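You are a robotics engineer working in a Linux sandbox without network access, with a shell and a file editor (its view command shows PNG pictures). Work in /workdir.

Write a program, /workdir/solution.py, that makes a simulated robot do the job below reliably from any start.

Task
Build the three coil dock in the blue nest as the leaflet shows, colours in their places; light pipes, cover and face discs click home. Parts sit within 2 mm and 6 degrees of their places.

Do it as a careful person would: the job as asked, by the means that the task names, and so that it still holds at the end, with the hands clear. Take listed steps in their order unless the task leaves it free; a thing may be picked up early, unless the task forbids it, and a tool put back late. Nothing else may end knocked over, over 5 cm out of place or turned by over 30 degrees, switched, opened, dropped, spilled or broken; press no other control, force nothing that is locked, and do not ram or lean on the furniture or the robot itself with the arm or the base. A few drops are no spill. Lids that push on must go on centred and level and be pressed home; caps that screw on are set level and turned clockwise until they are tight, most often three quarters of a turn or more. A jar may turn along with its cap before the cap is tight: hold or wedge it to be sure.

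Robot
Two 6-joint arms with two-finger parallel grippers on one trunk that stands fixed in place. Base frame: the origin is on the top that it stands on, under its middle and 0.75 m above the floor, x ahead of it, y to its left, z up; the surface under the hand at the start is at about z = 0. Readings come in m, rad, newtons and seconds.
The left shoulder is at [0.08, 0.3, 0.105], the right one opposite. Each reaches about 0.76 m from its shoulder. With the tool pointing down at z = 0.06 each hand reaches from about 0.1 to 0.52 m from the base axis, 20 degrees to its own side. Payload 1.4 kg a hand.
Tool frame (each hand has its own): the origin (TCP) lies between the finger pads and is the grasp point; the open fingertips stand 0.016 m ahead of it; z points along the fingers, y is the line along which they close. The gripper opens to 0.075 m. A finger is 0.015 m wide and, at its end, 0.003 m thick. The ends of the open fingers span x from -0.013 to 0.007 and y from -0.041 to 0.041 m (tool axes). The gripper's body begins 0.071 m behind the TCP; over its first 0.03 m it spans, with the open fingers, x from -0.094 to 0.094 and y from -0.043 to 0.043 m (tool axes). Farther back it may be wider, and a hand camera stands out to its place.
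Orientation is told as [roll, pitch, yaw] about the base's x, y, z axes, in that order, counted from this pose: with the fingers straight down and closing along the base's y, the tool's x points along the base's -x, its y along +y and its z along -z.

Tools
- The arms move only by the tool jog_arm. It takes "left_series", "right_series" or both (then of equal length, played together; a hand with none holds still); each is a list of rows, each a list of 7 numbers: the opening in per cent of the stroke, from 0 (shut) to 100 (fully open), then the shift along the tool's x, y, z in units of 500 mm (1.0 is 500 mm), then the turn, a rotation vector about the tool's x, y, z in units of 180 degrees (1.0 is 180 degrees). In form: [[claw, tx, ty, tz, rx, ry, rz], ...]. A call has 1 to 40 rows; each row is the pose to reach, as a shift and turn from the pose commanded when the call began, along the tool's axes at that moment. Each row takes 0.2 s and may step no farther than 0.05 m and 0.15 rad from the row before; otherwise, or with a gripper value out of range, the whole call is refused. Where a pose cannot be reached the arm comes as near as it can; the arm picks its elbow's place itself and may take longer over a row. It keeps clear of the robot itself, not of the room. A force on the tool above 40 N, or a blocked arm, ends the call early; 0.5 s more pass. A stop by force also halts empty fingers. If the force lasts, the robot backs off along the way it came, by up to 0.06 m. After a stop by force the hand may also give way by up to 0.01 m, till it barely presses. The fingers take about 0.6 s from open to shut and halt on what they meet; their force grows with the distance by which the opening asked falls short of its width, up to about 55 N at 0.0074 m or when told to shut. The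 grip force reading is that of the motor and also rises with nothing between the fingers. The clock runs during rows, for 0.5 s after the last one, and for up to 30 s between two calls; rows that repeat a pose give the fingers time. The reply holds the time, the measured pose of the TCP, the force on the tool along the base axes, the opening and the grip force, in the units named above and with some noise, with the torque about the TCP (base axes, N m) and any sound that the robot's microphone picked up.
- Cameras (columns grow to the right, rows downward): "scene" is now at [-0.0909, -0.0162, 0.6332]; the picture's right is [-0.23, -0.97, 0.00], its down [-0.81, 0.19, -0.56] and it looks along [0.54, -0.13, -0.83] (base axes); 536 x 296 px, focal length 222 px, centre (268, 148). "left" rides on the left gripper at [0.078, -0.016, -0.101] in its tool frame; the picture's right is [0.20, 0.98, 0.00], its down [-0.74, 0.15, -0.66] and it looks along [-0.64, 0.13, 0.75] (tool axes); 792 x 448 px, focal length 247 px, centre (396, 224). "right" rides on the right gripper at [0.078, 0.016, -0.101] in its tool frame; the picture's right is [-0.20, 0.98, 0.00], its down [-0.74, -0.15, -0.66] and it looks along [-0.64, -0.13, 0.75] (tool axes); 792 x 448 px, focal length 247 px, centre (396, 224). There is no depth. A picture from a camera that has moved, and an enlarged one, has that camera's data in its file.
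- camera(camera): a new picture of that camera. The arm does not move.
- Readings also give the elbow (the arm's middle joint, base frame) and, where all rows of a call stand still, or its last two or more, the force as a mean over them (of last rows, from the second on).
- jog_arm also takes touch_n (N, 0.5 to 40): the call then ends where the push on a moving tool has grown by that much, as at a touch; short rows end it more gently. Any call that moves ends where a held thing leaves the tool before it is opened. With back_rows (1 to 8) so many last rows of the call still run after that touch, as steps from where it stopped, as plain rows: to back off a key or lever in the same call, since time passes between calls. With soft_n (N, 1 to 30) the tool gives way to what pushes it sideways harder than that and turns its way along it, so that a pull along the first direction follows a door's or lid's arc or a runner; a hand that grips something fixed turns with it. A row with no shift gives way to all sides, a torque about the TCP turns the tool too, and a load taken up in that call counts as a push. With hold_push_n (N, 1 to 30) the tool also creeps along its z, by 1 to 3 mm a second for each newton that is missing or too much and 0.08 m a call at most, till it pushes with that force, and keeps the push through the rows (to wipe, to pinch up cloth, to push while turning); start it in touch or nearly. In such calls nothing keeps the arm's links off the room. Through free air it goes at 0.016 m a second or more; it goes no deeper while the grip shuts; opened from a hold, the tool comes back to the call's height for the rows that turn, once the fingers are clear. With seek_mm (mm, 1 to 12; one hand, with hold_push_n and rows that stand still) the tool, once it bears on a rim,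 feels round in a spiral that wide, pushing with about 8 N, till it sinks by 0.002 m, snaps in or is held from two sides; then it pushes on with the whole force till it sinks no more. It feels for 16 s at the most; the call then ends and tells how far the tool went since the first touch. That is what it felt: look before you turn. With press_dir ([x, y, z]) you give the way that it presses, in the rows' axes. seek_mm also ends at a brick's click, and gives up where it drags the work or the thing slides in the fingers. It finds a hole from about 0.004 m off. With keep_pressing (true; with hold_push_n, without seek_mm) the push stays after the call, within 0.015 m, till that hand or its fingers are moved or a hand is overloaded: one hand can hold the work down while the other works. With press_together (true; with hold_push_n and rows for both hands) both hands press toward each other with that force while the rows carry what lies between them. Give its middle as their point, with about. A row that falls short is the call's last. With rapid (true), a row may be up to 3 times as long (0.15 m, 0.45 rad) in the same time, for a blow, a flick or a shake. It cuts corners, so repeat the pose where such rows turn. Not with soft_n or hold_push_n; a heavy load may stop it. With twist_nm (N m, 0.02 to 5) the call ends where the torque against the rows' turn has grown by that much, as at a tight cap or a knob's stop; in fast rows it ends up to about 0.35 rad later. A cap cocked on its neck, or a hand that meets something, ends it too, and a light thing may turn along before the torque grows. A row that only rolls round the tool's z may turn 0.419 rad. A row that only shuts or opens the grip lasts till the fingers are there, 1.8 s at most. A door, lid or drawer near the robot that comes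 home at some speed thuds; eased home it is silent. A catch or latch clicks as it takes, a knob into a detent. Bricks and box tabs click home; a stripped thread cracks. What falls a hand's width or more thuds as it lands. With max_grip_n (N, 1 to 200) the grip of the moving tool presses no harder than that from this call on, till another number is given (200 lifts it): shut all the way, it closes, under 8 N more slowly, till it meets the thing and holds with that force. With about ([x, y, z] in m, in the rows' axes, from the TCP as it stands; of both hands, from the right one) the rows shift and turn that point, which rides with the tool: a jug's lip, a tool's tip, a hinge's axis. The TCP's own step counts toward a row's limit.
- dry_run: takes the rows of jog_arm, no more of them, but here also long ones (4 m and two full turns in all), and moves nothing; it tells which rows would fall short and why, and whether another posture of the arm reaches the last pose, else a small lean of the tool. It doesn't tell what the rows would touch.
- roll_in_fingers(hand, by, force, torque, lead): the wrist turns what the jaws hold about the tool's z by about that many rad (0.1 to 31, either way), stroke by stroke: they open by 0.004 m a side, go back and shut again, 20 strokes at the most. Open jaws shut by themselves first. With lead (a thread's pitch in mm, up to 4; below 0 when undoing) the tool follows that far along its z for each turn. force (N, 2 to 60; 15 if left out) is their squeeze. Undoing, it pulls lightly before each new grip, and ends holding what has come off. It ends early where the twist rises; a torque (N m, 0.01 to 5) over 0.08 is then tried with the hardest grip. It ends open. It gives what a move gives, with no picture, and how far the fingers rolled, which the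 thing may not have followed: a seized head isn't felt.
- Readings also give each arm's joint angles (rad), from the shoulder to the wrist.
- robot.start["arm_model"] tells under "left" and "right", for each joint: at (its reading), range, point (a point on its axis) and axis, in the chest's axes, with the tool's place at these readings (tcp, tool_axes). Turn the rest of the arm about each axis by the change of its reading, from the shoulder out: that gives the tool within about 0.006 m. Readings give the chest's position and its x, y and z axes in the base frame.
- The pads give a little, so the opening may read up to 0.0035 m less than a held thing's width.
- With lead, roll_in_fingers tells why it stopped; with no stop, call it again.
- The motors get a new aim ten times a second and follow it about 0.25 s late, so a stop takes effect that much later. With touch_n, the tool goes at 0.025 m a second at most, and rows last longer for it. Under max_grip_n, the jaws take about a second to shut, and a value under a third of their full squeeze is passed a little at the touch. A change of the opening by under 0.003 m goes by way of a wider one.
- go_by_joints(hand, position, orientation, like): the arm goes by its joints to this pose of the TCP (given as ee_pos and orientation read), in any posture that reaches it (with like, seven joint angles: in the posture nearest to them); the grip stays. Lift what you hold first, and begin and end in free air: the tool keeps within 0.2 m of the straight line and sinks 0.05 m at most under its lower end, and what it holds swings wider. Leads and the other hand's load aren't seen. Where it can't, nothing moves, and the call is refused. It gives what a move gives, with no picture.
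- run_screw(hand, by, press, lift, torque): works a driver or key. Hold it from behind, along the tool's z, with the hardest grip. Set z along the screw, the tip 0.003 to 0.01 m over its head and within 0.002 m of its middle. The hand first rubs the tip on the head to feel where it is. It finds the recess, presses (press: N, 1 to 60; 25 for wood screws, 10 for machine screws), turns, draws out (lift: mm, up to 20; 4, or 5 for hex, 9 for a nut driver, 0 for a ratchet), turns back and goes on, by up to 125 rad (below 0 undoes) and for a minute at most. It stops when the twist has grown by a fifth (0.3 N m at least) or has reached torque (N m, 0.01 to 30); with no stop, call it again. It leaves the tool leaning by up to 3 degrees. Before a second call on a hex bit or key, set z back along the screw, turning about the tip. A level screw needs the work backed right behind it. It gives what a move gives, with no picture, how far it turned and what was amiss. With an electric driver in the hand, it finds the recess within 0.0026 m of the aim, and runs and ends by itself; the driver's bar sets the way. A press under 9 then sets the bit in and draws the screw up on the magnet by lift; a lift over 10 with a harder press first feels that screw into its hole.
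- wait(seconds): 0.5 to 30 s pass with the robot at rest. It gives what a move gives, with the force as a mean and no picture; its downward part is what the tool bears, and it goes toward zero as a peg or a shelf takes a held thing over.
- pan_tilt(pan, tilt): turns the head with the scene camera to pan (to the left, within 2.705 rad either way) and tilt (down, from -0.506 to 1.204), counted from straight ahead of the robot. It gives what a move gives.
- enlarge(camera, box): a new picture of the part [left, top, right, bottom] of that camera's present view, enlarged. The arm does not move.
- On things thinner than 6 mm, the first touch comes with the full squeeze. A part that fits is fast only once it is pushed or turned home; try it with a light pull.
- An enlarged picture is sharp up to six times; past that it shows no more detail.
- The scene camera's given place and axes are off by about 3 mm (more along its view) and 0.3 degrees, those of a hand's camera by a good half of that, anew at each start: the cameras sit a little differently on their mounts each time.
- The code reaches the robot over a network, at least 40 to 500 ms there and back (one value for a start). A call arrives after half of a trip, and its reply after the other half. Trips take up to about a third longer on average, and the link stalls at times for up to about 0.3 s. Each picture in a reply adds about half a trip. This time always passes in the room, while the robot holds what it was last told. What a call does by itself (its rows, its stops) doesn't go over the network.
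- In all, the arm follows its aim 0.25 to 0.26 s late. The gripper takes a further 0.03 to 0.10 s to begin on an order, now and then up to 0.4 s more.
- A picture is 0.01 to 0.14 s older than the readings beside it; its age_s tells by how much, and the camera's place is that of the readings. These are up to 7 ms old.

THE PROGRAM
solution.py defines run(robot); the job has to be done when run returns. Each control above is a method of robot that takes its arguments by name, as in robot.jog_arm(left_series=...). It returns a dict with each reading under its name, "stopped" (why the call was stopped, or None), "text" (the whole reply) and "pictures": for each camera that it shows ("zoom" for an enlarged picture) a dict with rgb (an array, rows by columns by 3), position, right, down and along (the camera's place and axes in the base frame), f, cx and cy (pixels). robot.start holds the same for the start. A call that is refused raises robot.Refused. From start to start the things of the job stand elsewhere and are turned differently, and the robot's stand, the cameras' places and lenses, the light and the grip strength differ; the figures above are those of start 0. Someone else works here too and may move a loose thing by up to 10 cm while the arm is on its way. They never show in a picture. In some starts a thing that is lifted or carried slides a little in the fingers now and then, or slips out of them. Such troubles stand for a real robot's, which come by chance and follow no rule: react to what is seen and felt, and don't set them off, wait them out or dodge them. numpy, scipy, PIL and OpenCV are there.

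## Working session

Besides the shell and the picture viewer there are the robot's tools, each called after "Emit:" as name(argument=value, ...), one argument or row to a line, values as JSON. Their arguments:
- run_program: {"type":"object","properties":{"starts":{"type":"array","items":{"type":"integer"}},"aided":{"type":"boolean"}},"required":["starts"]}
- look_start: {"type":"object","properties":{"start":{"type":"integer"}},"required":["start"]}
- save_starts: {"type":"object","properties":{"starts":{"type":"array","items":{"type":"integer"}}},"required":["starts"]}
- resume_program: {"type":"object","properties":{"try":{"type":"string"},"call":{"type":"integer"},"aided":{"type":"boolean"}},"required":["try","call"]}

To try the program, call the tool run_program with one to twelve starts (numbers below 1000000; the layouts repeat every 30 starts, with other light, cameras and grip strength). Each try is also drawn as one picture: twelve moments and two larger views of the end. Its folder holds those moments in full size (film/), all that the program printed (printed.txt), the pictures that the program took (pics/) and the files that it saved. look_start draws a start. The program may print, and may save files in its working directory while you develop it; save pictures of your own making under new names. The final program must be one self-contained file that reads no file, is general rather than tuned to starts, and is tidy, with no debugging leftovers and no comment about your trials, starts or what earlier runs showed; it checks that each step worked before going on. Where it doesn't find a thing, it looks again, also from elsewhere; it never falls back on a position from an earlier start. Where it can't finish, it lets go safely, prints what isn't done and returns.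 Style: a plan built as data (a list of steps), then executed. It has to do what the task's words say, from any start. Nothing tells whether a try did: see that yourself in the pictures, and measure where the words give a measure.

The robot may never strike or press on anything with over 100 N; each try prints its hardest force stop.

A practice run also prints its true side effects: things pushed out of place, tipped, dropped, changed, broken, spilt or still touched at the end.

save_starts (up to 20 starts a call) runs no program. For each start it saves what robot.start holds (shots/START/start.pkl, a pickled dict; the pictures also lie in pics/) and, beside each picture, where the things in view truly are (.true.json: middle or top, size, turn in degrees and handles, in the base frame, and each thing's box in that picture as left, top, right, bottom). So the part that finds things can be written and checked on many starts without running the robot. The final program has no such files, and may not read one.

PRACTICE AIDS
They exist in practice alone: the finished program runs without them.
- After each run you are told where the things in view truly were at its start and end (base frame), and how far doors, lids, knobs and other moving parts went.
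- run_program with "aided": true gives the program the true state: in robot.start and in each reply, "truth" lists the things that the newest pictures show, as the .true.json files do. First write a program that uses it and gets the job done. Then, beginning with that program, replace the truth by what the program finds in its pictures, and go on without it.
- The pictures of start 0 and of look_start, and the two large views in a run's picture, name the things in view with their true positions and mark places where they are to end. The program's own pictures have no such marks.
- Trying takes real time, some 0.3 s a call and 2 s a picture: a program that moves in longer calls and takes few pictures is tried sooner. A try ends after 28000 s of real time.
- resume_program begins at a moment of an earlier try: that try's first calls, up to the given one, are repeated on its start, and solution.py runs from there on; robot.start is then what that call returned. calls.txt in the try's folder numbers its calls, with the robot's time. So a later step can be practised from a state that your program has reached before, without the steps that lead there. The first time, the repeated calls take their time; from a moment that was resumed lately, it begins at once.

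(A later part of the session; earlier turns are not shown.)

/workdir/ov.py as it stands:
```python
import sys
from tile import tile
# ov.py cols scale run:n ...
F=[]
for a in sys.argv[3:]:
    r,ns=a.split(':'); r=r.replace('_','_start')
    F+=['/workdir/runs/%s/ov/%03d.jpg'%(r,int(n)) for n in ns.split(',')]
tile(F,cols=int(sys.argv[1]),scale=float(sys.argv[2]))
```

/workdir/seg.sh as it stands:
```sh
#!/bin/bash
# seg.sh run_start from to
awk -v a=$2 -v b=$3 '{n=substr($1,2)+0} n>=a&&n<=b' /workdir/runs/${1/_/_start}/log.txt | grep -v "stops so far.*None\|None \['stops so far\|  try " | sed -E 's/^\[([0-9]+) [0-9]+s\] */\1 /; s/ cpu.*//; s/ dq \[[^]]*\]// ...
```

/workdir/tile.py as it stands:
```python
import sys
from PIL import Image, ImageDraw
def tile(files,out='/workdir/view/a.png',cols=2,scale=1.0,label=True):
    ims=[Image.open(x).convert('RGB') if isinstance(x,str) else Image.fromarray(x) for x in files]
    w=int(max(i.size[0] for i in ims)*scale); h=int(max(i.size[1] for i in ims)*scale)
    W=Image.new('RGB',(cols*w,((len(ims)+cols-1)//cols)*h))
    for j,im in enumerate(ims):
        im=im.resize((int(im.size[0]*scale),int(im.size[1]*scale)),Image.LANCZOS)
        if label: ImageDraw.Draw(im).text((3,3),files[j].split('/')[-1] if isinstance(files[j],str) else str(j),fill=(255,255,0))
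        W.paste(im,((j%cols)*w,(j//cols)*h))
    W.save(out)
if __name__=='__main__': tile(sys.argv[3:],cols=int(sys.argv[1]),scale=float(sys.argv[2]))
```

Emit:
run_program(
  starts=[129,130,124,104,105,106,107,109,111,116],
)

```text
start 129: the program ran to its end; ended at 558 s after 206 calls; force stops 0; side effects: none; picture: runs/023_start129/film.png
truly, at the start (base frame, m): dock floor middle [0.169, 0.558, 0.024], turned 55.0 degrees; green circuit board middle [0.314, 0.556, 0.018], turned -89.0 degrees; small fan middle [0.171, -0.065, 0.007], turned 3.0 degrees; finned heat sink middle [0.364, -0.239, 0.005], turned 9.0 degrees; ferrite disc middle [0.237, -0.005, 0.016], turned -90.0 degrees; blue rimmed coil middle [0.313, -0.08, 0.017], turned -90.0 degrees; finned heat sink middle [0.203, 0.207, 0.005], turned -94.0 degrees; ferrite disc middle [0.237, -0.08, 0.016], turned -90.0 degrees; yellow rimmed coil middle [0.313, -0.155, 0.017], turned -90.0 degrees; finned heat sink middle [0.092, -0.059, 0.005], turned 44.0 degrees; ferrite disc middle [0.237, -0.155, 0.016], turned -90.0 degrees; red rimmed coil middle [0.313, -0.005, 0.017], turned -90.0 degrees; light pipe middle [0.395, 0.021, 0.012], turned -6.0 degrees; white dock cover middle [0.441, 0.513, 0.017], turned -90.0 degrees; black face disc middle [0.461, 0.004, 0.005], turned -152.0 degrees; grey face disc middle [0.592, 0.018, 0.005], turned 48.0 degrees
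truly, at the end (base frame, m): dock floor middle [0.3, 0.23, 0.026], turned -90.0 degrees; green circuit board middle [0.299, 0.231, 0.026], turned -90.0 degrees; small fan middle [0.299, 0.344, 0.03], turned 90.0 degrees; finned heat sink middle [0.364, -0.239, 0.005], turned 9.0 degrees; ferrite disc middle [0.237, -0.005, 0.016], turned -90.0 degrees; blue rimmed coil middle [0.313, -0.08, 0.017], turned -90.0 degrees; finned heat sink middle [0.203, 0.207, 0.005], turned -94.0 degrees; ferrite disc middle [0.237, -0.08, 0.016], turned -90.0 degrees; yellow rimmed coil middle [0.313, -0.155, 0.017], turned -90.0 degrees; finned heat sink middle [0.092, -0.059, 0.005], turned 44.0 degrees; ferrite disc middle [0.237, -0.155, 0.016], turned -90.0 degrees; red rimmed coil middle [0.313, -0.005, 0.017], turned -90.0 degrees; light pipe middle [0.299, 0.266, 0.036], turned 109.0 degrees; light pipe middle [0.133, 0.336, 0.012], turned 10.0 degrees; white dock cover middle [0.441, 0.513, 0.017], turned -90.0 degrees; black face disc middle [0.461, 0.004, 0.005], turned -152.0 degrees
Trouble: no light pipe is found that an arm can bring.
Trouble: no light pipe is found that an arm can bring.
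Trouble: no light pipe is found that an arm can bring.
Trouble: no light pipe is found that an arm can bring.
Trouble: no light pipe is found that an arm can bring.
Trouble: no light pipe is found that an arm can bring.
Stopped: gave up after 6 attempts.
Not fitted: light pipe, heat sink, heat sink, heat sink, ferrite, ferrite, ferrite, blue coil, yellow coil, red coil, cover, black face disc, grey face disc, pink face disc.

start 130: the program ran to its end; ended at 1362 s after 637 calls; force stops 0; side effects: none; picture: runs/023_start130/film.png
truly, at the start (base frame, m): dock floor middle [0.181, 0.112, 0.022], turned 52.0 degrees; green circuit board middle [0.335, 0.355, 0.018], turned -90.0 degrees; ferrite disc middle [0.237, -0.205, 0.016], turned -90.0 degrees; blue rimmed coil middle [0.313, -0.28, 0.017], turned -90.0 degrees; finned heat sink middle [0.441, -0.422, 0.005], turned -17.0 degrees; ferrite disc middle [0.237, -0.28, 0.016], turned -90.0 degrees; yellow rimmed coil middle [0.313, -0.355, 0.017], turned -90.0 degrees; finned heat sink middle [0.427, -0.028, 0.005], turned -166.0 degrees; ferrite disc middle [0.237, -0.355, 0.016], turned -90.0 degrees; red rimmed coil middle [0.313, -0.205, 0.017], turned -90.0 degrees; light pipe middle [0.472, 0.202, 0.012], turned 93.0 degrees; light pipe middle [0.386, -0.154, 0.012], turned -107.0 degrees; light pipe middle [0.449, 0.166, 0.012], turned -178.0 degrees; white dock cover middle [0.43, 0.381, 0.017], turned -85.0 degrees; black face disc middle [0.351, -0.5, 0.005], turned 2.0 degrees; grey face disc middle [0.135, -0.169, 0.005], turned 137.0 degrees
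truly, at the end (base frame, m): dock floor middle [0.3, 0.03, 0.026], turned -90.0 degrees; green circuit board middle [0.299, 0.03, 0.026], turned -90.0 degrees; ferrite disc middle [0.299, 0.102, 0.035], turned -132.0 degrees; blue rimmed coil middle [0.3, 0.102, 0.038], turned -150.0 degrees; ferrite disc middle [0.3, 0.028, 0.035], turned -104.0 degrees; yellow rimmed coil middle [0.3, 0.028, 0.038], turned -14.0 degrees; ferrite disc middle [0.299, -0.046, 0.035], turned -56.0 degrees; red rimmed coil middle [0.3, -0.046, 0.038], turned -61.0 degrees; light pipe middle [0.299, -0.083, 0.036], turned 50.0 degrees; light pipe middle [0.299, -0.009, 0.036], turned -166.0 degrees; light pipe middle [0.3, 0.065, 0.036], turned -103.0 degrees; white dock cover middle [0.3, 0.03, 0.031], turned -90.0 degrees; black face disc middle [0.3, 0.102, 0.048], turned 115.0 degrees; grey face disc middle [0.3, 0.028, 0.048], turned -148.0 degrees; pink face disc middle [0.3, -0.046, 0.048], turned -51.0 degrees
Trouble: the ferrite is not where it was seen.
The dock is built.

start 124: the program ran to its end; ended at 1457 s after 638 calls; force stops 0; side effects: none; picture: runs/023_start124/film.png
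truly, at the start (base frame, m): dock floor middle [0.155, 0.459, 0.025], turned 177.0 degrees; green circuit board middle [0.335, 0.555, 0.018], turned -90.0 degrees; small fan middle [0.432, -0.134, 0.007], turned -80.0 degrees; finned heat sink middle [0.427, 0.043, 0.005], turned 161.0 degrees; ferrite disc middle [0.237, -0.005, 0.016], turned -90.0 degrees; blue rimmed coil middle [0.313, -0.08, 0.017], turned -90.0 degrees; finned heat sink middle [0.461, -0.027, 0.005], turned -107.0 degrees; ferrite disc middle [0.237, -0.08, 0.016], turned -91.0 degrees; yellow rimmed coil middle [0.313, -0.155, 0.017], turned -90.0 degrees; finned heat sink middle [0.421, -0.234, 0.005], turned 81.0 degrees; ferrite disc middle [0.237, -0.155, 0.016], turned -90.0 degrees; red rimmed coil middle [0.313, -0.005, 0.017], turned -90.0 degrees; light pipe middle [0.437, 0.243, 0.012], turned 27.0 degrees; light pipe middle [0.478, 0.182, 0.012], turned 97.0 degrees; white dock cover middle [0.433, 0.551, 0.017], turned -94.0 degrees; black face disc middle [0.541, -0.207, 0.005], turned 98.0 degrees
truly, at the end (base frame, m): dock floor middle [0.3, 0.23, 0.026], turned -90.0 degrees; green circuit board middle [0.3, 0.23, 0.026], turned -90.0 degrees; small fan middle [0.3, 0.345, 0.03], turned 180.0 degrees; blue rimmed coil middle [0.3, 0.302, 0.038], turned 133.0 degrees; ferrite disc middle [0.3, 0.228, 0.035], turned 13.0 degrees; yellow rimmed coil middle [0.3, 0.228, 0.038], turned -105.0 degrees; ferrite disc middle [0.3, 0.154, 0.035], turned 165.0 degrees; red rimmed coil middle [0.3, 0.154, 0.038], turned -74.0 degrees; light pipe middle [0.3, 0.265, 0.036], turned 102.0 degrees; light pipe middle [0.3, 0.117, 0.036], turned -155.0 degrees; light pipe middle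 [0.3, 0.191, 0.036], turned -172.0 degrees; white dock cover middle [0.3, 0.23, 0.031], turned -90.0 degrees; black face disc middle [0.3, 0.302, 0.048], turned 23.0 degrees; grey face disc middle [0.3, 0.228, 0.048], turned -57.0 degrees; pink face disc middle [0.3, 0.154, 0.048], turned 112.0 degrees
Trouble: the fan does not go in.
The dock is built.

start 104: the program ran to its end; ended at 1140 s after 601 calls; force stops 0; side effects: none; picture: runs/023_start104/film.png
truly, at the start (base frame, m): dock floor middle [0.167, 0.013, 0.016], turned -69.0 degrees; green circuit board middle [0.321, 0.155, 0.018], turned -95.0 degrees; small fan middle [0.401, -0.416, 0.007], turned -56.0 degrees; finned heat sink middle [0.205, -0.678, 0.005], turned 40.0 degrees; ferrite disc middle [0.237, -0.405, 0.016], turned -90.0 degrees; blue rimmed coil middle [0.313, -0.48, 0.017], turned -90.0 degrees; finned heat sink middle [0.56, -0.51, 0.005], turned -8.0 degrees; ferrite disc middle [0.237, -0.48, 0.016], turned -90.0 degrees; yellow rimmed coil middle [0.313, -0.555, 0.017], turned -90.0 degrees; finned heat sink middle [0.089, -0.465, 0.005], turned 61.0 degrees; ferrite disc middle [0.237, -0.555, 0.016], turned -90.0 degrees; red rimmed coil middle [0.313, -0.405, 0.017], turned -90.0 degrees; light pipe middle [0.397, -0.209, 0.012], turned 123.0 degrees; light pipe middle [0.414, 0.084, 0.012], turned 168.0 degrees; light pipe middle [0.481, -0.441, 0.012], turned -50.0 degrees; white dock cover middle [0.548, 0.228, 0.017], turned -23.0 degrees
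truly, at the end (base frame, m): dock floor middle [0.3, -0.17, 0.026], turned -90.0 degrees; green circuit board middle [0.299, -0.169, 0.026], turned -90.0 degrees; light pipe middle [0.3, -0.282, 0.036], turned -56.0 degrees; light pipe middle [0.3, -0.208, 0.036], turned -124.0 degrees; white dock cover middle [0.3, -0.17, 0.031], turned -90.0 degrees; black face disc middle [0.299, -0.098, 0.048], turned -94.0 degrees; grey face disc middle [0.3, -0.172, 0.048], turned -153.0 degrees; pink face disc middle [0.3, -0.246, 0.048], turned -71.0 degrees
Trouble: the fingers did not close on the pink face disc.
Trouble: the fingers did not close on the pink face disc.
The dock is built.

start 105: the program ran to its end; ended at 338 s after 164 calls; force stops 0; side effects: none; picture: runs/023_start105/film.png
truly, at the start (base frame, m): dock floor middle [0.153, 0.53, 0.023], turned -109.0 degrees; green circuit board middle [0.335, 0.555, 0.018], turned -90.0 degrees; small fan middle [0.381, -0.231, 0.007], turned -3.0 degrees; finned heat sink middle [0.428, 0.24, 0.005], turned 64.0 degrees; ferrite disc middle [0.237, -0.005, 0.016], turned -90.0 degrees; blue rimmed coil middle [0.313, -0.08, 0.017], turned -90.0 degrees; finned heat sink middle [0.153, -0.029, 0.005], turned 3.0 degrees; ferrite disc middle [0.237, -0.08, 0.016], turned -90.0 degrees; yellow rimmed coil middle [0.313, -0.155, 0.017], turned -90.0 degrees; finned heat sink middle [0.428, 0.142, 0.005], turned 49.0 degrees; ferrite disc middle [0.237, -0.155, 0.016], turned -90.0 degrees; red rimmed coil middle [0.313, -0.005, 0.017], turned -90.0 degrees; light pipe middle [0.38, 0.264, 0.012], turned 24.0 degrees; white dock cover middle [0.545, 0.655, 0.017], turned 51.0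 degrees; black face disc middle [0.177, -0.242, 0.005], turned 53.0 degrees; grey face disc middle [0.478, -0.031, 0.005], turned 137.0 degrees
truly, at the end (base frame, m): dock floor middle [0.268, 0.24, 0.033], turned 166.0 degrees; green circuit board middle [0.433, 0.405, 0.004], turned 90.0 degrees; small fan middle [0.381, -0.231, 0.007], turned -3.0 degrees; finned heat sink middle [0.428, 0.24, 0.005], turned 64.0 degrees; ferrite disc middle [0.237, -0.005, 0.016], turned -90.0 degrees; blue rimmed coil middle [0.313, -0.08, 0.017], turned -90.0 degrees; finned heat sink middle [0.153, -0.029, 0.005], turned 3.0 degrees; ferrite disc middle [0.237, -0.08, 0.016], turned -90.0 degrees; yellow rimmed coil middle [0.313, -0.155, 0.017], turned -90.0 degrees; finned heat sink middle [0.428, 0.142, 0.005], turned 49.0 degrees; ferrite disc middle [0.237, -0.155, 0.016], turned -90.0 degrees; red rimmed coil middle [0.313, -0.005, 0.017], turned -90.0 degrees; light pipe middle [0.38, 0.264, 0.012], turned 24.0 degrees; light pipe middle [0.229, 0.22, 0.012], turned 41.0 degrees; white dock cover middle [0.545, 0.655, 0.017], turned 51.0 degrees; black face disc middle [0.177, -0.242, 0.005], turned 53.0 degrees
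Trouble: the left arm was stopped: stopped in row 10 (left hand): the held thing left the tool; the commanded pose is now the measured one.
Trouble: the board is not where it was seen.
Trouble: the dock is not seen clearly.
Trouble: no board is found that an arm can bring.
Trouble: no board is found that an arm can bring.
Trouble: no board is found that an arm can bring.
Stopped: gave up after 6 attempts.
Not fitted: board, fan, light pipe, light pipe, light pipe, heat sink, heat sink, heat sink, ferrite, ferrite, ferrite, blue coil, yellow coil, red coil, cover, black face disc, grey face disc, pink face disc.

start 106: the program ran to its end; ended at 1486 s after 624 calls; force stops 0; side effects: none; picture: runs/023_start106/film.png
truly, at the start (base frame, m): dock floor middle [0.236, 0.488, 0.03], turned 80.0 degrees; green circuit board middle [0.335, 0.455, 0.018], turned -90.0 degrees; small fan middle [0.142, -0.178, 0.007], turned 6.0 degrees; finned heat sink middle [0.434, -0.185, 0.005], turned 62.0 degrees; ferrite disc middle [0.237, -0.105, 0.016], turned -90.0 degrees; blue rimmed coil middle [0.313, -0.18, 0.017], turned -90.0 degrees; finned heat sink middle [0.369, -0.359, 0.005], turned -80.0 degrees; ferrite disc middle [0.237, -0.18, 0.016], turned -90.0 degrees; yellow rimmed coil middle [0.313, -0.255, 0.017], turned -90.0 degrees; finned heat sink middle [0.438, 0.075, 0.005], turned -160.0 degrees; ferrite disc middle [0.237, -0.255, 0.016], turned -90.0 degrees; red rimmed coil middle [0.313, -0.105, 0.017], turned -90.0 degrees; white dock cover middle [0.622, 0.414, 0.017], turned -114.0 degrees; black face disc middle [0.451, -0.396, 0.005], turned 62.0 degrees; grey face disc middle [0.151, 0.023, 0.005], turned 73.0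 degrees; pink face disc middle [0.415, 0.198, 0.005], turned 118.0 degrees
truly, at the end (base frame, m): dock floor middle [0.3, 0.13, 0.026], turned -90.0 degrees; green circuit board middle [0.299, 0.131, 0.026], turned -90.0 degrees; small fan middle [0.299, 0.245, 0.03], turned 0.0 degrees; ferrite disc middle [0.299, 0.202, 0.035], turned -2.0 degrees; blue rimmed coil middle [0.299, 0.202, 0.038], turned 125.0 degrees; ferrite disc middle [0.299, 0.128, 0.035], turned 164.0 degrees; yellow rimmed coil middle [0.299, 0.128, 0.038], turned 74.0 degrees; ferrite disc middle [0.299, 0.054, 0.035], turned 60.0 degrees; red rimmed coil middle [0.299, 0.055, 0.038], turned -60.0 degrees; light pipe middle [0.299, 0.092, 0.036], turned -45.0 degrees; light pipe middle [0.299, 0.166, 0.036], turned 24.0 degrees; light pipe middle [0.299, 0.018, 0.036], turned -150.0 degrees; white dock cover middle [0.3, 0.13, 0.031], turned -90.0 degrees; black face disc middle [0.3, 0.202, 0.048], turned -129.0 degrees; grey face disc middle [0.3, 0.128, 0.048], turned 60.0 degrees; pink face disc middle [0.299, 0.054, 0.048], turned 29.0 degrees
Trouble: the fingers did not close on the black face disc.
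The dock is built.

start 107: the program ran to its end; ended at 271 s after 135 calls; force stops 0; side effects: none; picture: runs/023_start107/film.png
truly, at the start (base frame, m): dock floor middle [0.17, 0.03, 0.023], turned 125.0 degrees; green circuit board middle [0.335, 0.155, 0.018], turned -90.0 degrees; small fan middle [0.402, -0.205, 0.007], turned 180.0 degrees; finned heat sink middle [0.151, -0.181, 0.005], turned 131.0 degrees; ferrite disc middle [0.237, -0.405, 0.016], turned -90.0 degrees; blue rimmed coil middle [0.313, -0.48, 0.017], turned -90.0 degrees; finned heat sink middle [0.202, -0.31, 0.005], turned 23.0 degrees; ferrite disc middle [0.237, -0.48, 0.016], turned -90.0 degrees; yellow rimmed coil middle [0.313, -0.555, 0.017], turned -90.0 degrees; finned heat sink middle [0.446, -0.705, 0.005], turned 174.0 degrees; ferrite disc middle [0.237, -0.555, 0.016], turned -90.0 degrees; red rimmed coil middle [0.313, -0.405, 0.017], turned -90.0 degrees; light pipe middle [0.467, -0.222, 0.012], turned -130.0 degrees; light pipe middle [0.426, -0.304, 0.012], turned -160.0 degrees; white dock cover middle [0.545, 0.191, 0.017], turned 26.0 degrees; black face disc middle [0.105, -0.53, 0.005], turned -148.0 degrees
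truly, at the end (base frame, m): dock floor middle [0.3, -0.17, 0.026], turned -90.0 degrees; green circuit board middle [0.201, 0.276, 0.007], turned 59.0 degrees; small fan middle [0.402, -0.205, 0.007], turned 180.0 degrees; finned heat sink middle [0.151, -0.181, 0.005], turned 131.0 degrees; ferrite disc middle [0.237, -0.405, 0.016], turned -90.0 degrees; blue rimmed coil middle [0.313, -0.48, 0.017], turned -90.0 degrees; finned heat sink middle [0.202, -0.31, 0.005], turned 23.0 degrees; ferrite disc middle [0.237, -0.48, 0.016], turned -90.0 degrees; yellow rimmed coil middle [0.313, -0.555, 0.017], turned -90.0 degrees; finned heat sink middle [0.446, -0.705, 0.005], turned 174.0 degrees; ferrite disc middle [0.237, -0.555, 0.016], turned -90.0 degrees; red rimmed coil middle [0.313, -0.405, 0.017], turned -90.0 degrees; light pipe middle [0.467, -0.222, 0.012], turned -130.0 degrees; light pipe middle [0.215, -0.154, 0.012], turned 2.0 degrees; white dock cover middle [0.545, 0.191, 0.017], turned 26.0 degrees; black face disc middle [0.105, -0.53, 0.005], turned -148.0 degrees
Trouble: the board does not go in.
Trouble: no board is found that an arm can bring.
Trouble: no board is found that an arm can bring.
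Trouble: no board is found that an arm can bring.
Trouble: no board is found that an arm can bring.
Trouble: no board is found that an arm can bring.
Stopped: gave up after 6 attempts.
Not fitted: board, fan, light pipe, light pipe, light pipe, heat sink, heat sink, heat sink, ferrite, ferrite, ferrite, blue coil, yellow coil, red coil, cover, black face disc, grey face disc, pink face disc.

start 109: the program ran to its end; ended at 966 s after 487 calls; force stops 0; side effects: none; picture: runs/023_start109/film.png
truly, at the start (base frame, m): dock floor middle [0.147, 0.477, 0.024], turned -26.0 degrees; green circuit board middle [0.326, 0.558, 0.018], turned -91.0 degrees; small fan middle [0.232, 0.087, 0.007], turned 164.0 degrees; finned heat sink middle [0.415, 0.011, 0.005], turned 119.0 degrees; ferrite disc middle [0.237, -0.005, 0.016], turned -90.0 degrees; blue rimmed coil middle [0.313, -0.08, 0.017], turned -90.0 degrees; finned heat sink middle [0.197, 0.156, 0.005], turned 6.0 degrees; ferrite disc middle [0.237, -0.08, 0.016], turned -90.0 degrees; yellow rimmed coil middle [0.313, -0.155, 0.017], turned -90.0 degrees; finned heat sink middle [0.39, -0.22, 0.005], turned 127.0 degrees; ferrite disc middle [0.237, -0.155, 0.016], turned -90.0 degrees; red rimmed coil middle [0.313, -0.005, 0.017], turned -90.0 degrees; light pipe middle [0.468, 0.266, 0.012], turned 10.0 degrees; light pipe middle [0.594, -0.072, 0.012], turned -65.0 degrees; white dock cover middle [0.503, 0.687, 0.017], turned 120.0 degrees; black face disc middle [0.121, -0.051, 0.005], turned 71.0 degrees
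truly, at the end (base frame, m): dock floor middle [0.3, 0.23, 0.026], turned -90.0 degrees; green circuit board middle [0.3, 0.229, 0.026], turned -90.0 degrees; small fan middle [0.301, 0.343, 0.03], turned 179.0 degrees; blue rimmed coil middle [0.3, 0.302, 0.038], turned 135.0 degrees; finned heat sink middle [0.3, 0.302, 0.029], turned 163.0 degrees; ferrite disc middle [0.3, 0.228, 0.035], turned 14.0 degrees; yellow rimmed coil middle [0.3, 0.228, 0.038], turned 75.0 degrees; ferrite disc middle [0.3, 0.153, 0.035], turned 163.0 degrees; red rimmed coil middle [0.299, 0.154, 0.038], turned -75.0 degrees; light pipe middle [0.3, 0.264, 0.036], turned 99.0 degrees; light pipe middle [0.3, 0.19, 0.036], turned -62.0 degrees; white dock cover middle [0.503, 0.687, 0.017], turned 120.0 degrees; black face disc middle [0.121, -0.051, 0.005], turned 71.0 degrees; grey face disc middle [0.44, 0.164, 0.005], turned 4.0 degrees; pink face disc middle [0.288, -0.276, 0.005], turned 53.0 degrees
Trouble: no cover is found that an arm can bring.
Trouble: no cover is found that an arm can bring.
Trouble: no cover is found that an arm can bring.
Trouble: no cover is found that an arm can bring.
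Trouble: no cover is found that an arm can bring.
Trouble: no cover is found that an arm can bring.
Stopped: gave up after 6 attempts.
Not fitted: cover, black face disc, grey face disc, pink face disc.

start 111: the program ran to its end; ended at 268 s after 163 calls; force stops 0; side effects: none; picture: runs/023_start111/film.png
truly, at the start (base frame, m): dock floor middle [0.203, 0.147, 0.025], turned 4.0 degrees; green circuit board middle [0.335, 0.355, 0.018], turned -90.0 degrees; small fan middle [0.158, -0.271, 0.007], turned -121.0 degrees; finned heat sink middle [0.122, 0.049, 0.005], turned 75.0 degrees; ferrite disc middle [0.237, -0.205, 0.016], turned -90.0 degrees; blue rimmed coil middle [0.313, -0.28, 0.017], turned -90.0 degrees; finned heat sink middle [0.469, -0.076, 0.005], turned 131.0 degrees; ferrite disc middle [0.237, -0.28, 0.016], turned -90.0 degrees; yellow rimmed coil middle [0.313, -0.355, 0.017], turned -90.0 degrees; finned heat sink middle [0.478, -0.487, 0.005], turned -164.0 degrees; ferrite disc middle [0.237, -0.355, 0.016], turned -90.0 degrees; red rimmed coil middle [0.313, -0.205, 0.017], turned -90.0 degrees; light pipe middle [0.399, 0.114, 0.012], turned 154.0 degrees; light pipe middle [0.484, 0.012, 0.012], turned -92.0 degrees; white dock cover middle [0.475, 0.461, 0.017], turned 81.0 degrees; black face disc middle [0.166, -0.193, 0.005], turned 86.0 degrees
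truly, at the end (base frame, m): dock floor middle [0.3, 0.03, 0.026], turned -90.0 degrees; green circuit board middle [0.3, 0.031, 0.026], turned -90.0 degrees; small fan middle [0.158, -0.271, 0.007], turned -121.0 degrees; finned heat sink middle [0.122, 0.049, 0.005], turned 75.0 degrees; ferrite disc middle [0.237, -0.205, 0.016], turned -90.0 degrees; blue rimmed coil middle [0.313, -0.28, 0.017], turned -90.0 degrees; finned heat sink middle [0.469, -0.076, 0.005], turned 131.0 degrees; ferrite disc middle [0.237, -0.28, 0.016], turned -90.0 degrees; yellow rimmed coil middle [0.313, -0.355, 0.017], turned -90.0 degrees; finned heat sink middle [0.478, -0.487, 0.005], turned -164.0 degrees; ferrite disc middle [0.237, -0.355, 0.016], turned -90.0 degrees; red rimmed coil middle [0.313, -0.205, 0.017], turned -90.0 degrees; light pipe middle [0.214, -0.028, 0.012], turned 97.0 degrees; light pipe middle [0.399, 0.114, 0.012], turned 154.0 degrees; light pipe middle [0.484, 0.012, 0.012], turned -92.0 degrees; white dock cover middle [0.475, 0.461, 0.017], turned 81.0 degrees
Trouble: the fingers do not get down beside the fan.
Trouble: the fingers do not get down beside the fan.
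Trouble: the fingers do not get down beside the fan.
Trouble: the fingers do not get down beside the fan.
Trouble: the fingers do not get down beside the fan.
Trouble: the fingers do not get down beside the fan.
Stopped: gave up after 6 attempts.
Not fitted: fan, light pipe, light pipe, light pipe, heat sink, heat sink, heat sink, ferrite, ferrite, ferrite, blue coil, yellow coil, red coil, cover, black face disc, grey face disc, pink face disc.

start 116: the program ran to its end; ended at 937 s after 511 calls; force stops 0; side effects: none; picture: runs/023_start116/film.png
truly, at the start (base frame, m): dock floor middle [0.201, 0.425, 0.026], turned -83.0 degrees; green circuit board middle [0.335, 0.555, 0.018], turned -90.0 degrees; small fan middle [0.164, -0.161, 0.007], turned 35.0 degrees; finned heat sink middle [0.378, -0.218, 0.005], turned 168.0 degrees; ferrite disc middle [0.237, -0.005, 0.016], turned -90.0 degrees; blue rimmed coil middle [0.313, -0.08, 0.017], turned -90.0 degrees; finned heat sink middle [0.136, -0.237, 0.005], turned 52.0 degrees; ferrite disc middle [0.237, -0.08, 0.016], turned -90.0 degrees; yellow rimmed coil middle [0.313, -0.155, 0.017], turned -90.0 degrees; finned heat sink middle [0.443, 0.278, 0.005], turned -58.0 degrees; ferrite disc middle [0.237, -0.155, 0.016], turned -90.0 degrees; red rimmed coil middle [0.313, -0.005, 0.017], turned -90.0 degrees; light pipe middle [0.352, 0.24, 0.012], turned -165.0 degrees; light pipe middle [0.484, 0.376, 0.012], turned -2.0 degrees; light pipe middle [0.476, 0.11, 0.012], turned 61.0 degrees; white dock cover middle [0.485, 0.624, 0.017], turned -70.0 degrees
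truly, at the end (base frame, m): dock floor middle [0.3, 0.23, 0.026], turned -90.0 degrees; green circuit board middle [0.3, 0.231, 0.026], turned -90.0 degrees; small fan middle [0.3, 0.345, 0.03], turned 0.0 degrees; blue rimmed coil middle [0.3, 0.302, 0.038], turned 134.0 degrees; ferrite disc middle [0.299, 0.229, 0.035], turned 12.0 degrees; yellow rimmed coil middle [0.3, 0.229, 0.038], turned 0.0 degrees; finned heat sink middle [0.3, 0.303, 0.029], turned 78.0 degrees; ferrite disc middle [0.3, 0.154, 0.035], turned 166.0 degrees; red rimmed coil middle [0.299, 0.155, 0.038], turned -75.0 degrees; light pipe middle [0.299, 0.118, 0.036], turned 180.0 degrees; light pipe middle [0.3, 0.266, 0.036], turned 72.0 degrees; white dock cover middle [0.485, 0.624, 0.017], turned -70.0 degrees; black face disc middle [0.526, -0.069, 0.005], turned 156.0 degrees; grey face disc middle [0.429, 0.01, 0.005], turned -71.0 degrees; pink face disc middle [0.074, -0.102, 0.005], turned 143.0 degrees
Trouble: the light pipe is not where it was seen.
Trouble: no cover is found that an arm can bring.
Trouble: no cover is found that an arm can bring.
Trouble: no cover is found that an arm can bring.
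Trouble: no cover is found that an arm can bring.
Trouble: no cover is found that an arm can bring.
Trouble: no cover is found that an arm can bring.
Stopped: gave up after 6 attempts.
Not fitted: cover, black face disc, grey face disc, pink face disc.
```

```bash
cd /workdir
./seg.sh 023_105 25 125 170
```

```text
37 SCAN 2 scene 12
37 see#22 scene nest OK 0.91 n=365 r(0.1 0.5 0.1) t(-4.3 0.4 7.6)
37 SURVEYED missing []
37 things [('leaflet', 0.5, 0.27), ('nest', 0.3, 0.23), ('cover', 0.55, 0.66), ('floor', 0.15, 0.53), ('board', 0.34, 0.56), ('ferrite', 0.24, -0.0), ('ferrite', 0.24, -0
37 TAKE floor [0.149, 0.527, 0.017] tilt 4 to [0.301, 0.233, 0.01] left cost 0.1 pitch -0 yaw 11 -> 30
38 move left n=33 at [286.7 233.6 150.3] err [-0.6 -1.4 0.2] F [0. 1. 1.] w 75.0
39 see#23 left nest OK 0.92 n=376 r(-1.3 2.0 -1.3) t(-7.6 -2.8 -3.6)
41 move left n=40 at [144.1 523.5 87.5] err [-1. 0.3 0.2] F [-0. -1. -0.] w 37.8
42 see#24 left floor OK 0.93 n=401 r(-0.9 -0.5 0.2) t(-1.4 5.1 -7.6)
44 move left n=9 at [155.8 524.1 64.6] err [ 0.5 -0.8 0.1] F [-0. -0. 1.] w 18.0
45 see#25 left floor OK 0.93 n=446 r(-0.2 -0.1 0.1) t(0.3 -0.4 0.1)
46 move left n=7 at [154.6 525. 43.9] err [-0.7 0.2 0.2] F [0. 0. 0.] w 18.0
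47 see#26 left floor OK 0.93 n=406 r(0.0 -0.0 -0.0) t(0.1 0.4 0.1)
48 move left n=2 at [155. 524.9 42.8] err [-0.3 0.1 -0.8] F [1. 1. 0.] w 18.0
49 grip left 0.0 -> 6.8 N 47.6
50 move left n=12 at [155.5 525.5 81.5] err [ 0. -0.1 0.7] F [ 0. 0. -1.] w 6.8
51 see#27 left floor HELD OK 0.93 n=395 r(0.2 -0.1 0.0) t(-0.4 0.7 -0.2)
53 move left n=44 at [302. 222.6 60. ] err [-0.4 -1.8 -0. ] F [ 0. -1. 0.] w 6.8
54 see#28 left nest OK 0.92 n=145 r(0.0 0.0 -0.0) t(-0.2 -0.1 0.9)
54 see#29 left floor HELD OK 0.93 n=394 r(0.0 0.0 -0.0) t(-0.1 0.0 -0.1)
55 move left n=5 at [302.5 225. 48.9] err [-0. 0.8 -1.2] F [ 0. 0. -0.] w 6.8
56 see#30 left nest OK 0.93 n=176 r(-0.0 0.1 -0.1) t(0.2 -0.1 0.4)
56 see#31 left floor HELD OK 0.93 n=395 r(0.0 0.0 -0.0) t(-0.0 -0.0 -0.0)
57 move left n=2 at [302.6 222.8 49.5] err [ 0. -1.3 0.4] F [-2. 0. -2.] w 6.8
58 see#32 left nest OK 0.93 n=176 r(-0.1 0.0 0.0) t(-0.0 -0.5 0.3)
58 see#33 left floor HELD OK 0.93 n=396 r(0.0 0.0 -0.0) t(-0.0 -0.0 -0.0)
59 move left n=2 at [303.3 223.9 49. ] err [ 0.8 -0.1 -0.1] F [ 2. -1. -1.] w 6.8
60 see#34 left nest OK 0.92 n=175 r(0.0 -0.0 0.0) t(-0.1 0.3 0.1)
60 see#35 left floor HELD OK 0.92 n=396 r(0.0 0.0 0.0) t(-0.0 -0.0 -0.0)
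61 move left n=6 at [302.4 223.9 42.5] err [-0.2 -0.1 0.4] F [ 1. -1. 4.] w 6.8
62 move left n=2 push 3 at [302.5 224.3 42.4] err [-0.1 0.3 0.3] F [ 0. -1. 5.] w 6.8
63 see#36 left nest OK 0.93 n=226 r(-0.0 0.0 -0.0) t(-0.1 0.0 -0.3)
63 see#37 left floor HELD OK 0.92 n=357 r(0.1 0.0 0.0) t(-0.0 0.0 -0.1)
63 INSERT floor True clicks 0/0 r(0.1 -0.1 0.1) t(-0.2 -0.0 0.5)
64 grip left 15.8 -> 16.0 N 0.0
65 move left n=10 at [303. 225.6 73.2] err [ 0.3 0.2 -0.5] F [-1. 0. -1.] w 16.0
66 see#38 left nest OK 0.92 n=181 r(-0.0 0.0 -0.0) t(0.1 -0.2 -0.0)
67 see#39 left floor OK 0.94 n=437 r(0.3 0.0 0.0) t(0.0 -0.1 0.6)
67 CHECK floor r(0.3 0.0 0.0) t(-0.0 -0.0 0.4)
67 TAKE board [0.344, 0.554, 0.015] tilt 1 to [0.305, 0.228, 0.023] left cost 0.5 pitch -0 yaw 90 -> 89
68 move left n=34 at [341.3 550.9 62.2] err [-2.2 -0.2 0.3] F [-1. -2. 0.] w 75.0
69 see#40 left board OK 0.90 n=315 r(-0.5 0.0 -0.2) t(1.5 -2.1 1.2)
71 move left n=6 at [341.4 549.2 44.7] err [-1. -0.1 -1.8] F [1. 2. 1.] w 59.8
72 see#41 left board OK 0.89 n=317 r(-0.1 0.2 -0.1) t(-0.3 0.0 0.1)
73 move left n=6 at [341.9 549.1 27.9] err [-0.6 -0.2 -0.5] F [ 0. -0. 0.] w 59.8
74 see#42 left board OK 0.90 n=270 r(-0.1 0.0 0.0) t(0.2 -0.3 -0.4)
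75 grip left 0.0 -> 48.9 N 16.5
76 move left n=11 at [343.6 550.2 62.6] err [ 1. 0.9 -0.1] F [-0. 0. -2.] w 48.9
77 see#43 left board HELD OK 0.87 n=259 r(-0.2 0.1 -0.1) t(0.3 -0.0 -0.0)
78 move left n=39 at [303.6 225. 66.4] err [-1.5 0.2 -0.9] F [-1. 0. 0.] w 48.8
79 see#44 left nest OK 0.92 n=62 r(-0.1 -0.0 -0.0) t(-0.2 -0.6 -0.6)
79 see#45 left board HELD OK 0.58 0.89 n=283 r(0.1 -1.3 0.2) t(0.2 0.1 -4.9)
80 move left n=3 at [304.3 225. 61.4] err [-0.8 0.2 -0.6] F [0. 0. 1.] w 48.8
81 see#46 left nest OK 0.91 n=94 r(-0.0 -0.1 -0.0) t(0.2 -0.0 -0.3)
81 see#47 left board HELD OK 0.88 n=283 r(-0.1 0.0 0.0) t(-0.0 -0.0 -0.1)
82 move left n=2 at [305.8 224.5 61.4] err [ 0.7 -0.3 0.3] F [-1. 0. 0.] w 48.8
83 see#48 left nest OK 0.92 n=95 r(-0.0 0.0 0.0) t(-0.1 -0.0 0.0)
83 see#49 left board HELD OK 0.88 n=283 r(-0.0 0.0 -0.0) t(-0.0 -0.0 -0.0)
84 move left n=7 at [304.7 225. 53.7] err [-0.4 0.3 0.5] F [ 0. -1. 0.] w 48.8
85 see#50 left nest OK 0.92 n=188 r(0.0 0.0 -0.0) t(-0.4 -0.3 0.3)
85 see#51 left board HELD OK 0.88 n=244 r(-0.1 -0.4 -0.0) t(-0.2 -0.0 -0.3)
86 !! jog_arm stopped in row 10 (left hand): the held thing left the tool; the commanded pose is now the measured one ['stopped in row 10 (left hand): the held thing left
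86 PRINT Trouble: the left arm was stopped: stopped in row 10 (left hand): the held thing left the tool; the commanded pose is now the measured one.
87 grip left 0.0 -> 17.9 N 0.0
88 move left n=10 at [304.2 224.7 69.5] err [-0.4 0.5 -0.6] F [-0. 1. -3.] w 7.4
90 move left n=27 at [262.2 237. 167.9] err [-0.6 -0. 1.3] F [ 1. 0. -1.] w 7.4
91 see#52 left nest FAIL 0.52 n=276 r(0.3 -0.2 0.0) t(-0.1 2.3 0.4)
92 see#53 left nest FAIL 0.53 n=276 r(0.3 -0.2 0.0) t(-0.2 2.3 0.4)
92 CHECK board r(0.0 0.0 0.0) t(0.0 0.0 0.0)
92 TAKE board [0.305, 0.227, 0.023] tilt 0 to [0.305, 0.227, 0.023] left cost 0.6 pitch -0 yaw -91 -> -91
93 move left n=21 at [304.5 230. 68.6] err [-0.7 -0.1 -0.4] F [-0. 0. 0.] w 75.2
94 see#54 left board FAIL 0.26 0.33 n=320 r(0.4 0.0 0.2) t(5.0 31.9 2.7)
95 see#55 left board FAIL 0.28 0.35 n=315 r(0.5 0.1 0.2) t(4.2 31.4 3.4)
95 PRINT Trouble: the board is not where it was seen.
96 move left n=10 at [305. 230. 98.8] err [ 0.5 -0. 0.2] F [-0. -0. -0.] w 75.2
97 move left n=20 at [263.3 238.4 167.8] err [0.5 1.3 1.1] F [-0. 0. -0.] w 75.2
98 see#56 left nest OK 0.57 n=280 r(0.3 -0.1 0.2) t(-0.5 2.2 0.9)
99 see#57 left board FAIL 0.17 0.22 n=256 r(-2.5 -10.8 8.6) t(-1.0 2.1 0.6)
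100 see#58 left board FAIL 0.18 0.24 n=263 r(-3.6 -10.3 10.4) t(-1.4 0.5 0.6)
100 CHECK board r(-0.0 0.0 0.0) t(-0.0 -0.0 0.0)
101 move left n=11 at [291.3 229.8 150.9] err [-0.1 0.5 1.1] F [-2. 1. -0.] w 75.2
107 SCAN 3 left 6
107 see#59 left nest FAIL 0.52 n=895 r(-0.1 -0.0 -0.0) t(0.1 -0.6 0.3)
108 move left n=33 at [292.6 257.2 535.9] err [-1.3 0.6 0.7] F [ 0. -1. 0.] w 75.2
121 SCAN 4 scene 11
121 see#60 scene nest FAIL 0.56 n=882 r(0.0 0.0 0.0) t(0.8 -1.3 2.3)
121 see#61 scene board OK 0.88 n=400 r(13.2 0.1 -0.8) t(-0.3 0.3 -2.0)
```

```bash
cd /workdir && python ov.py 2 0.8 023_105:49,51,52,54,56,61
```

```text
(no output)
```

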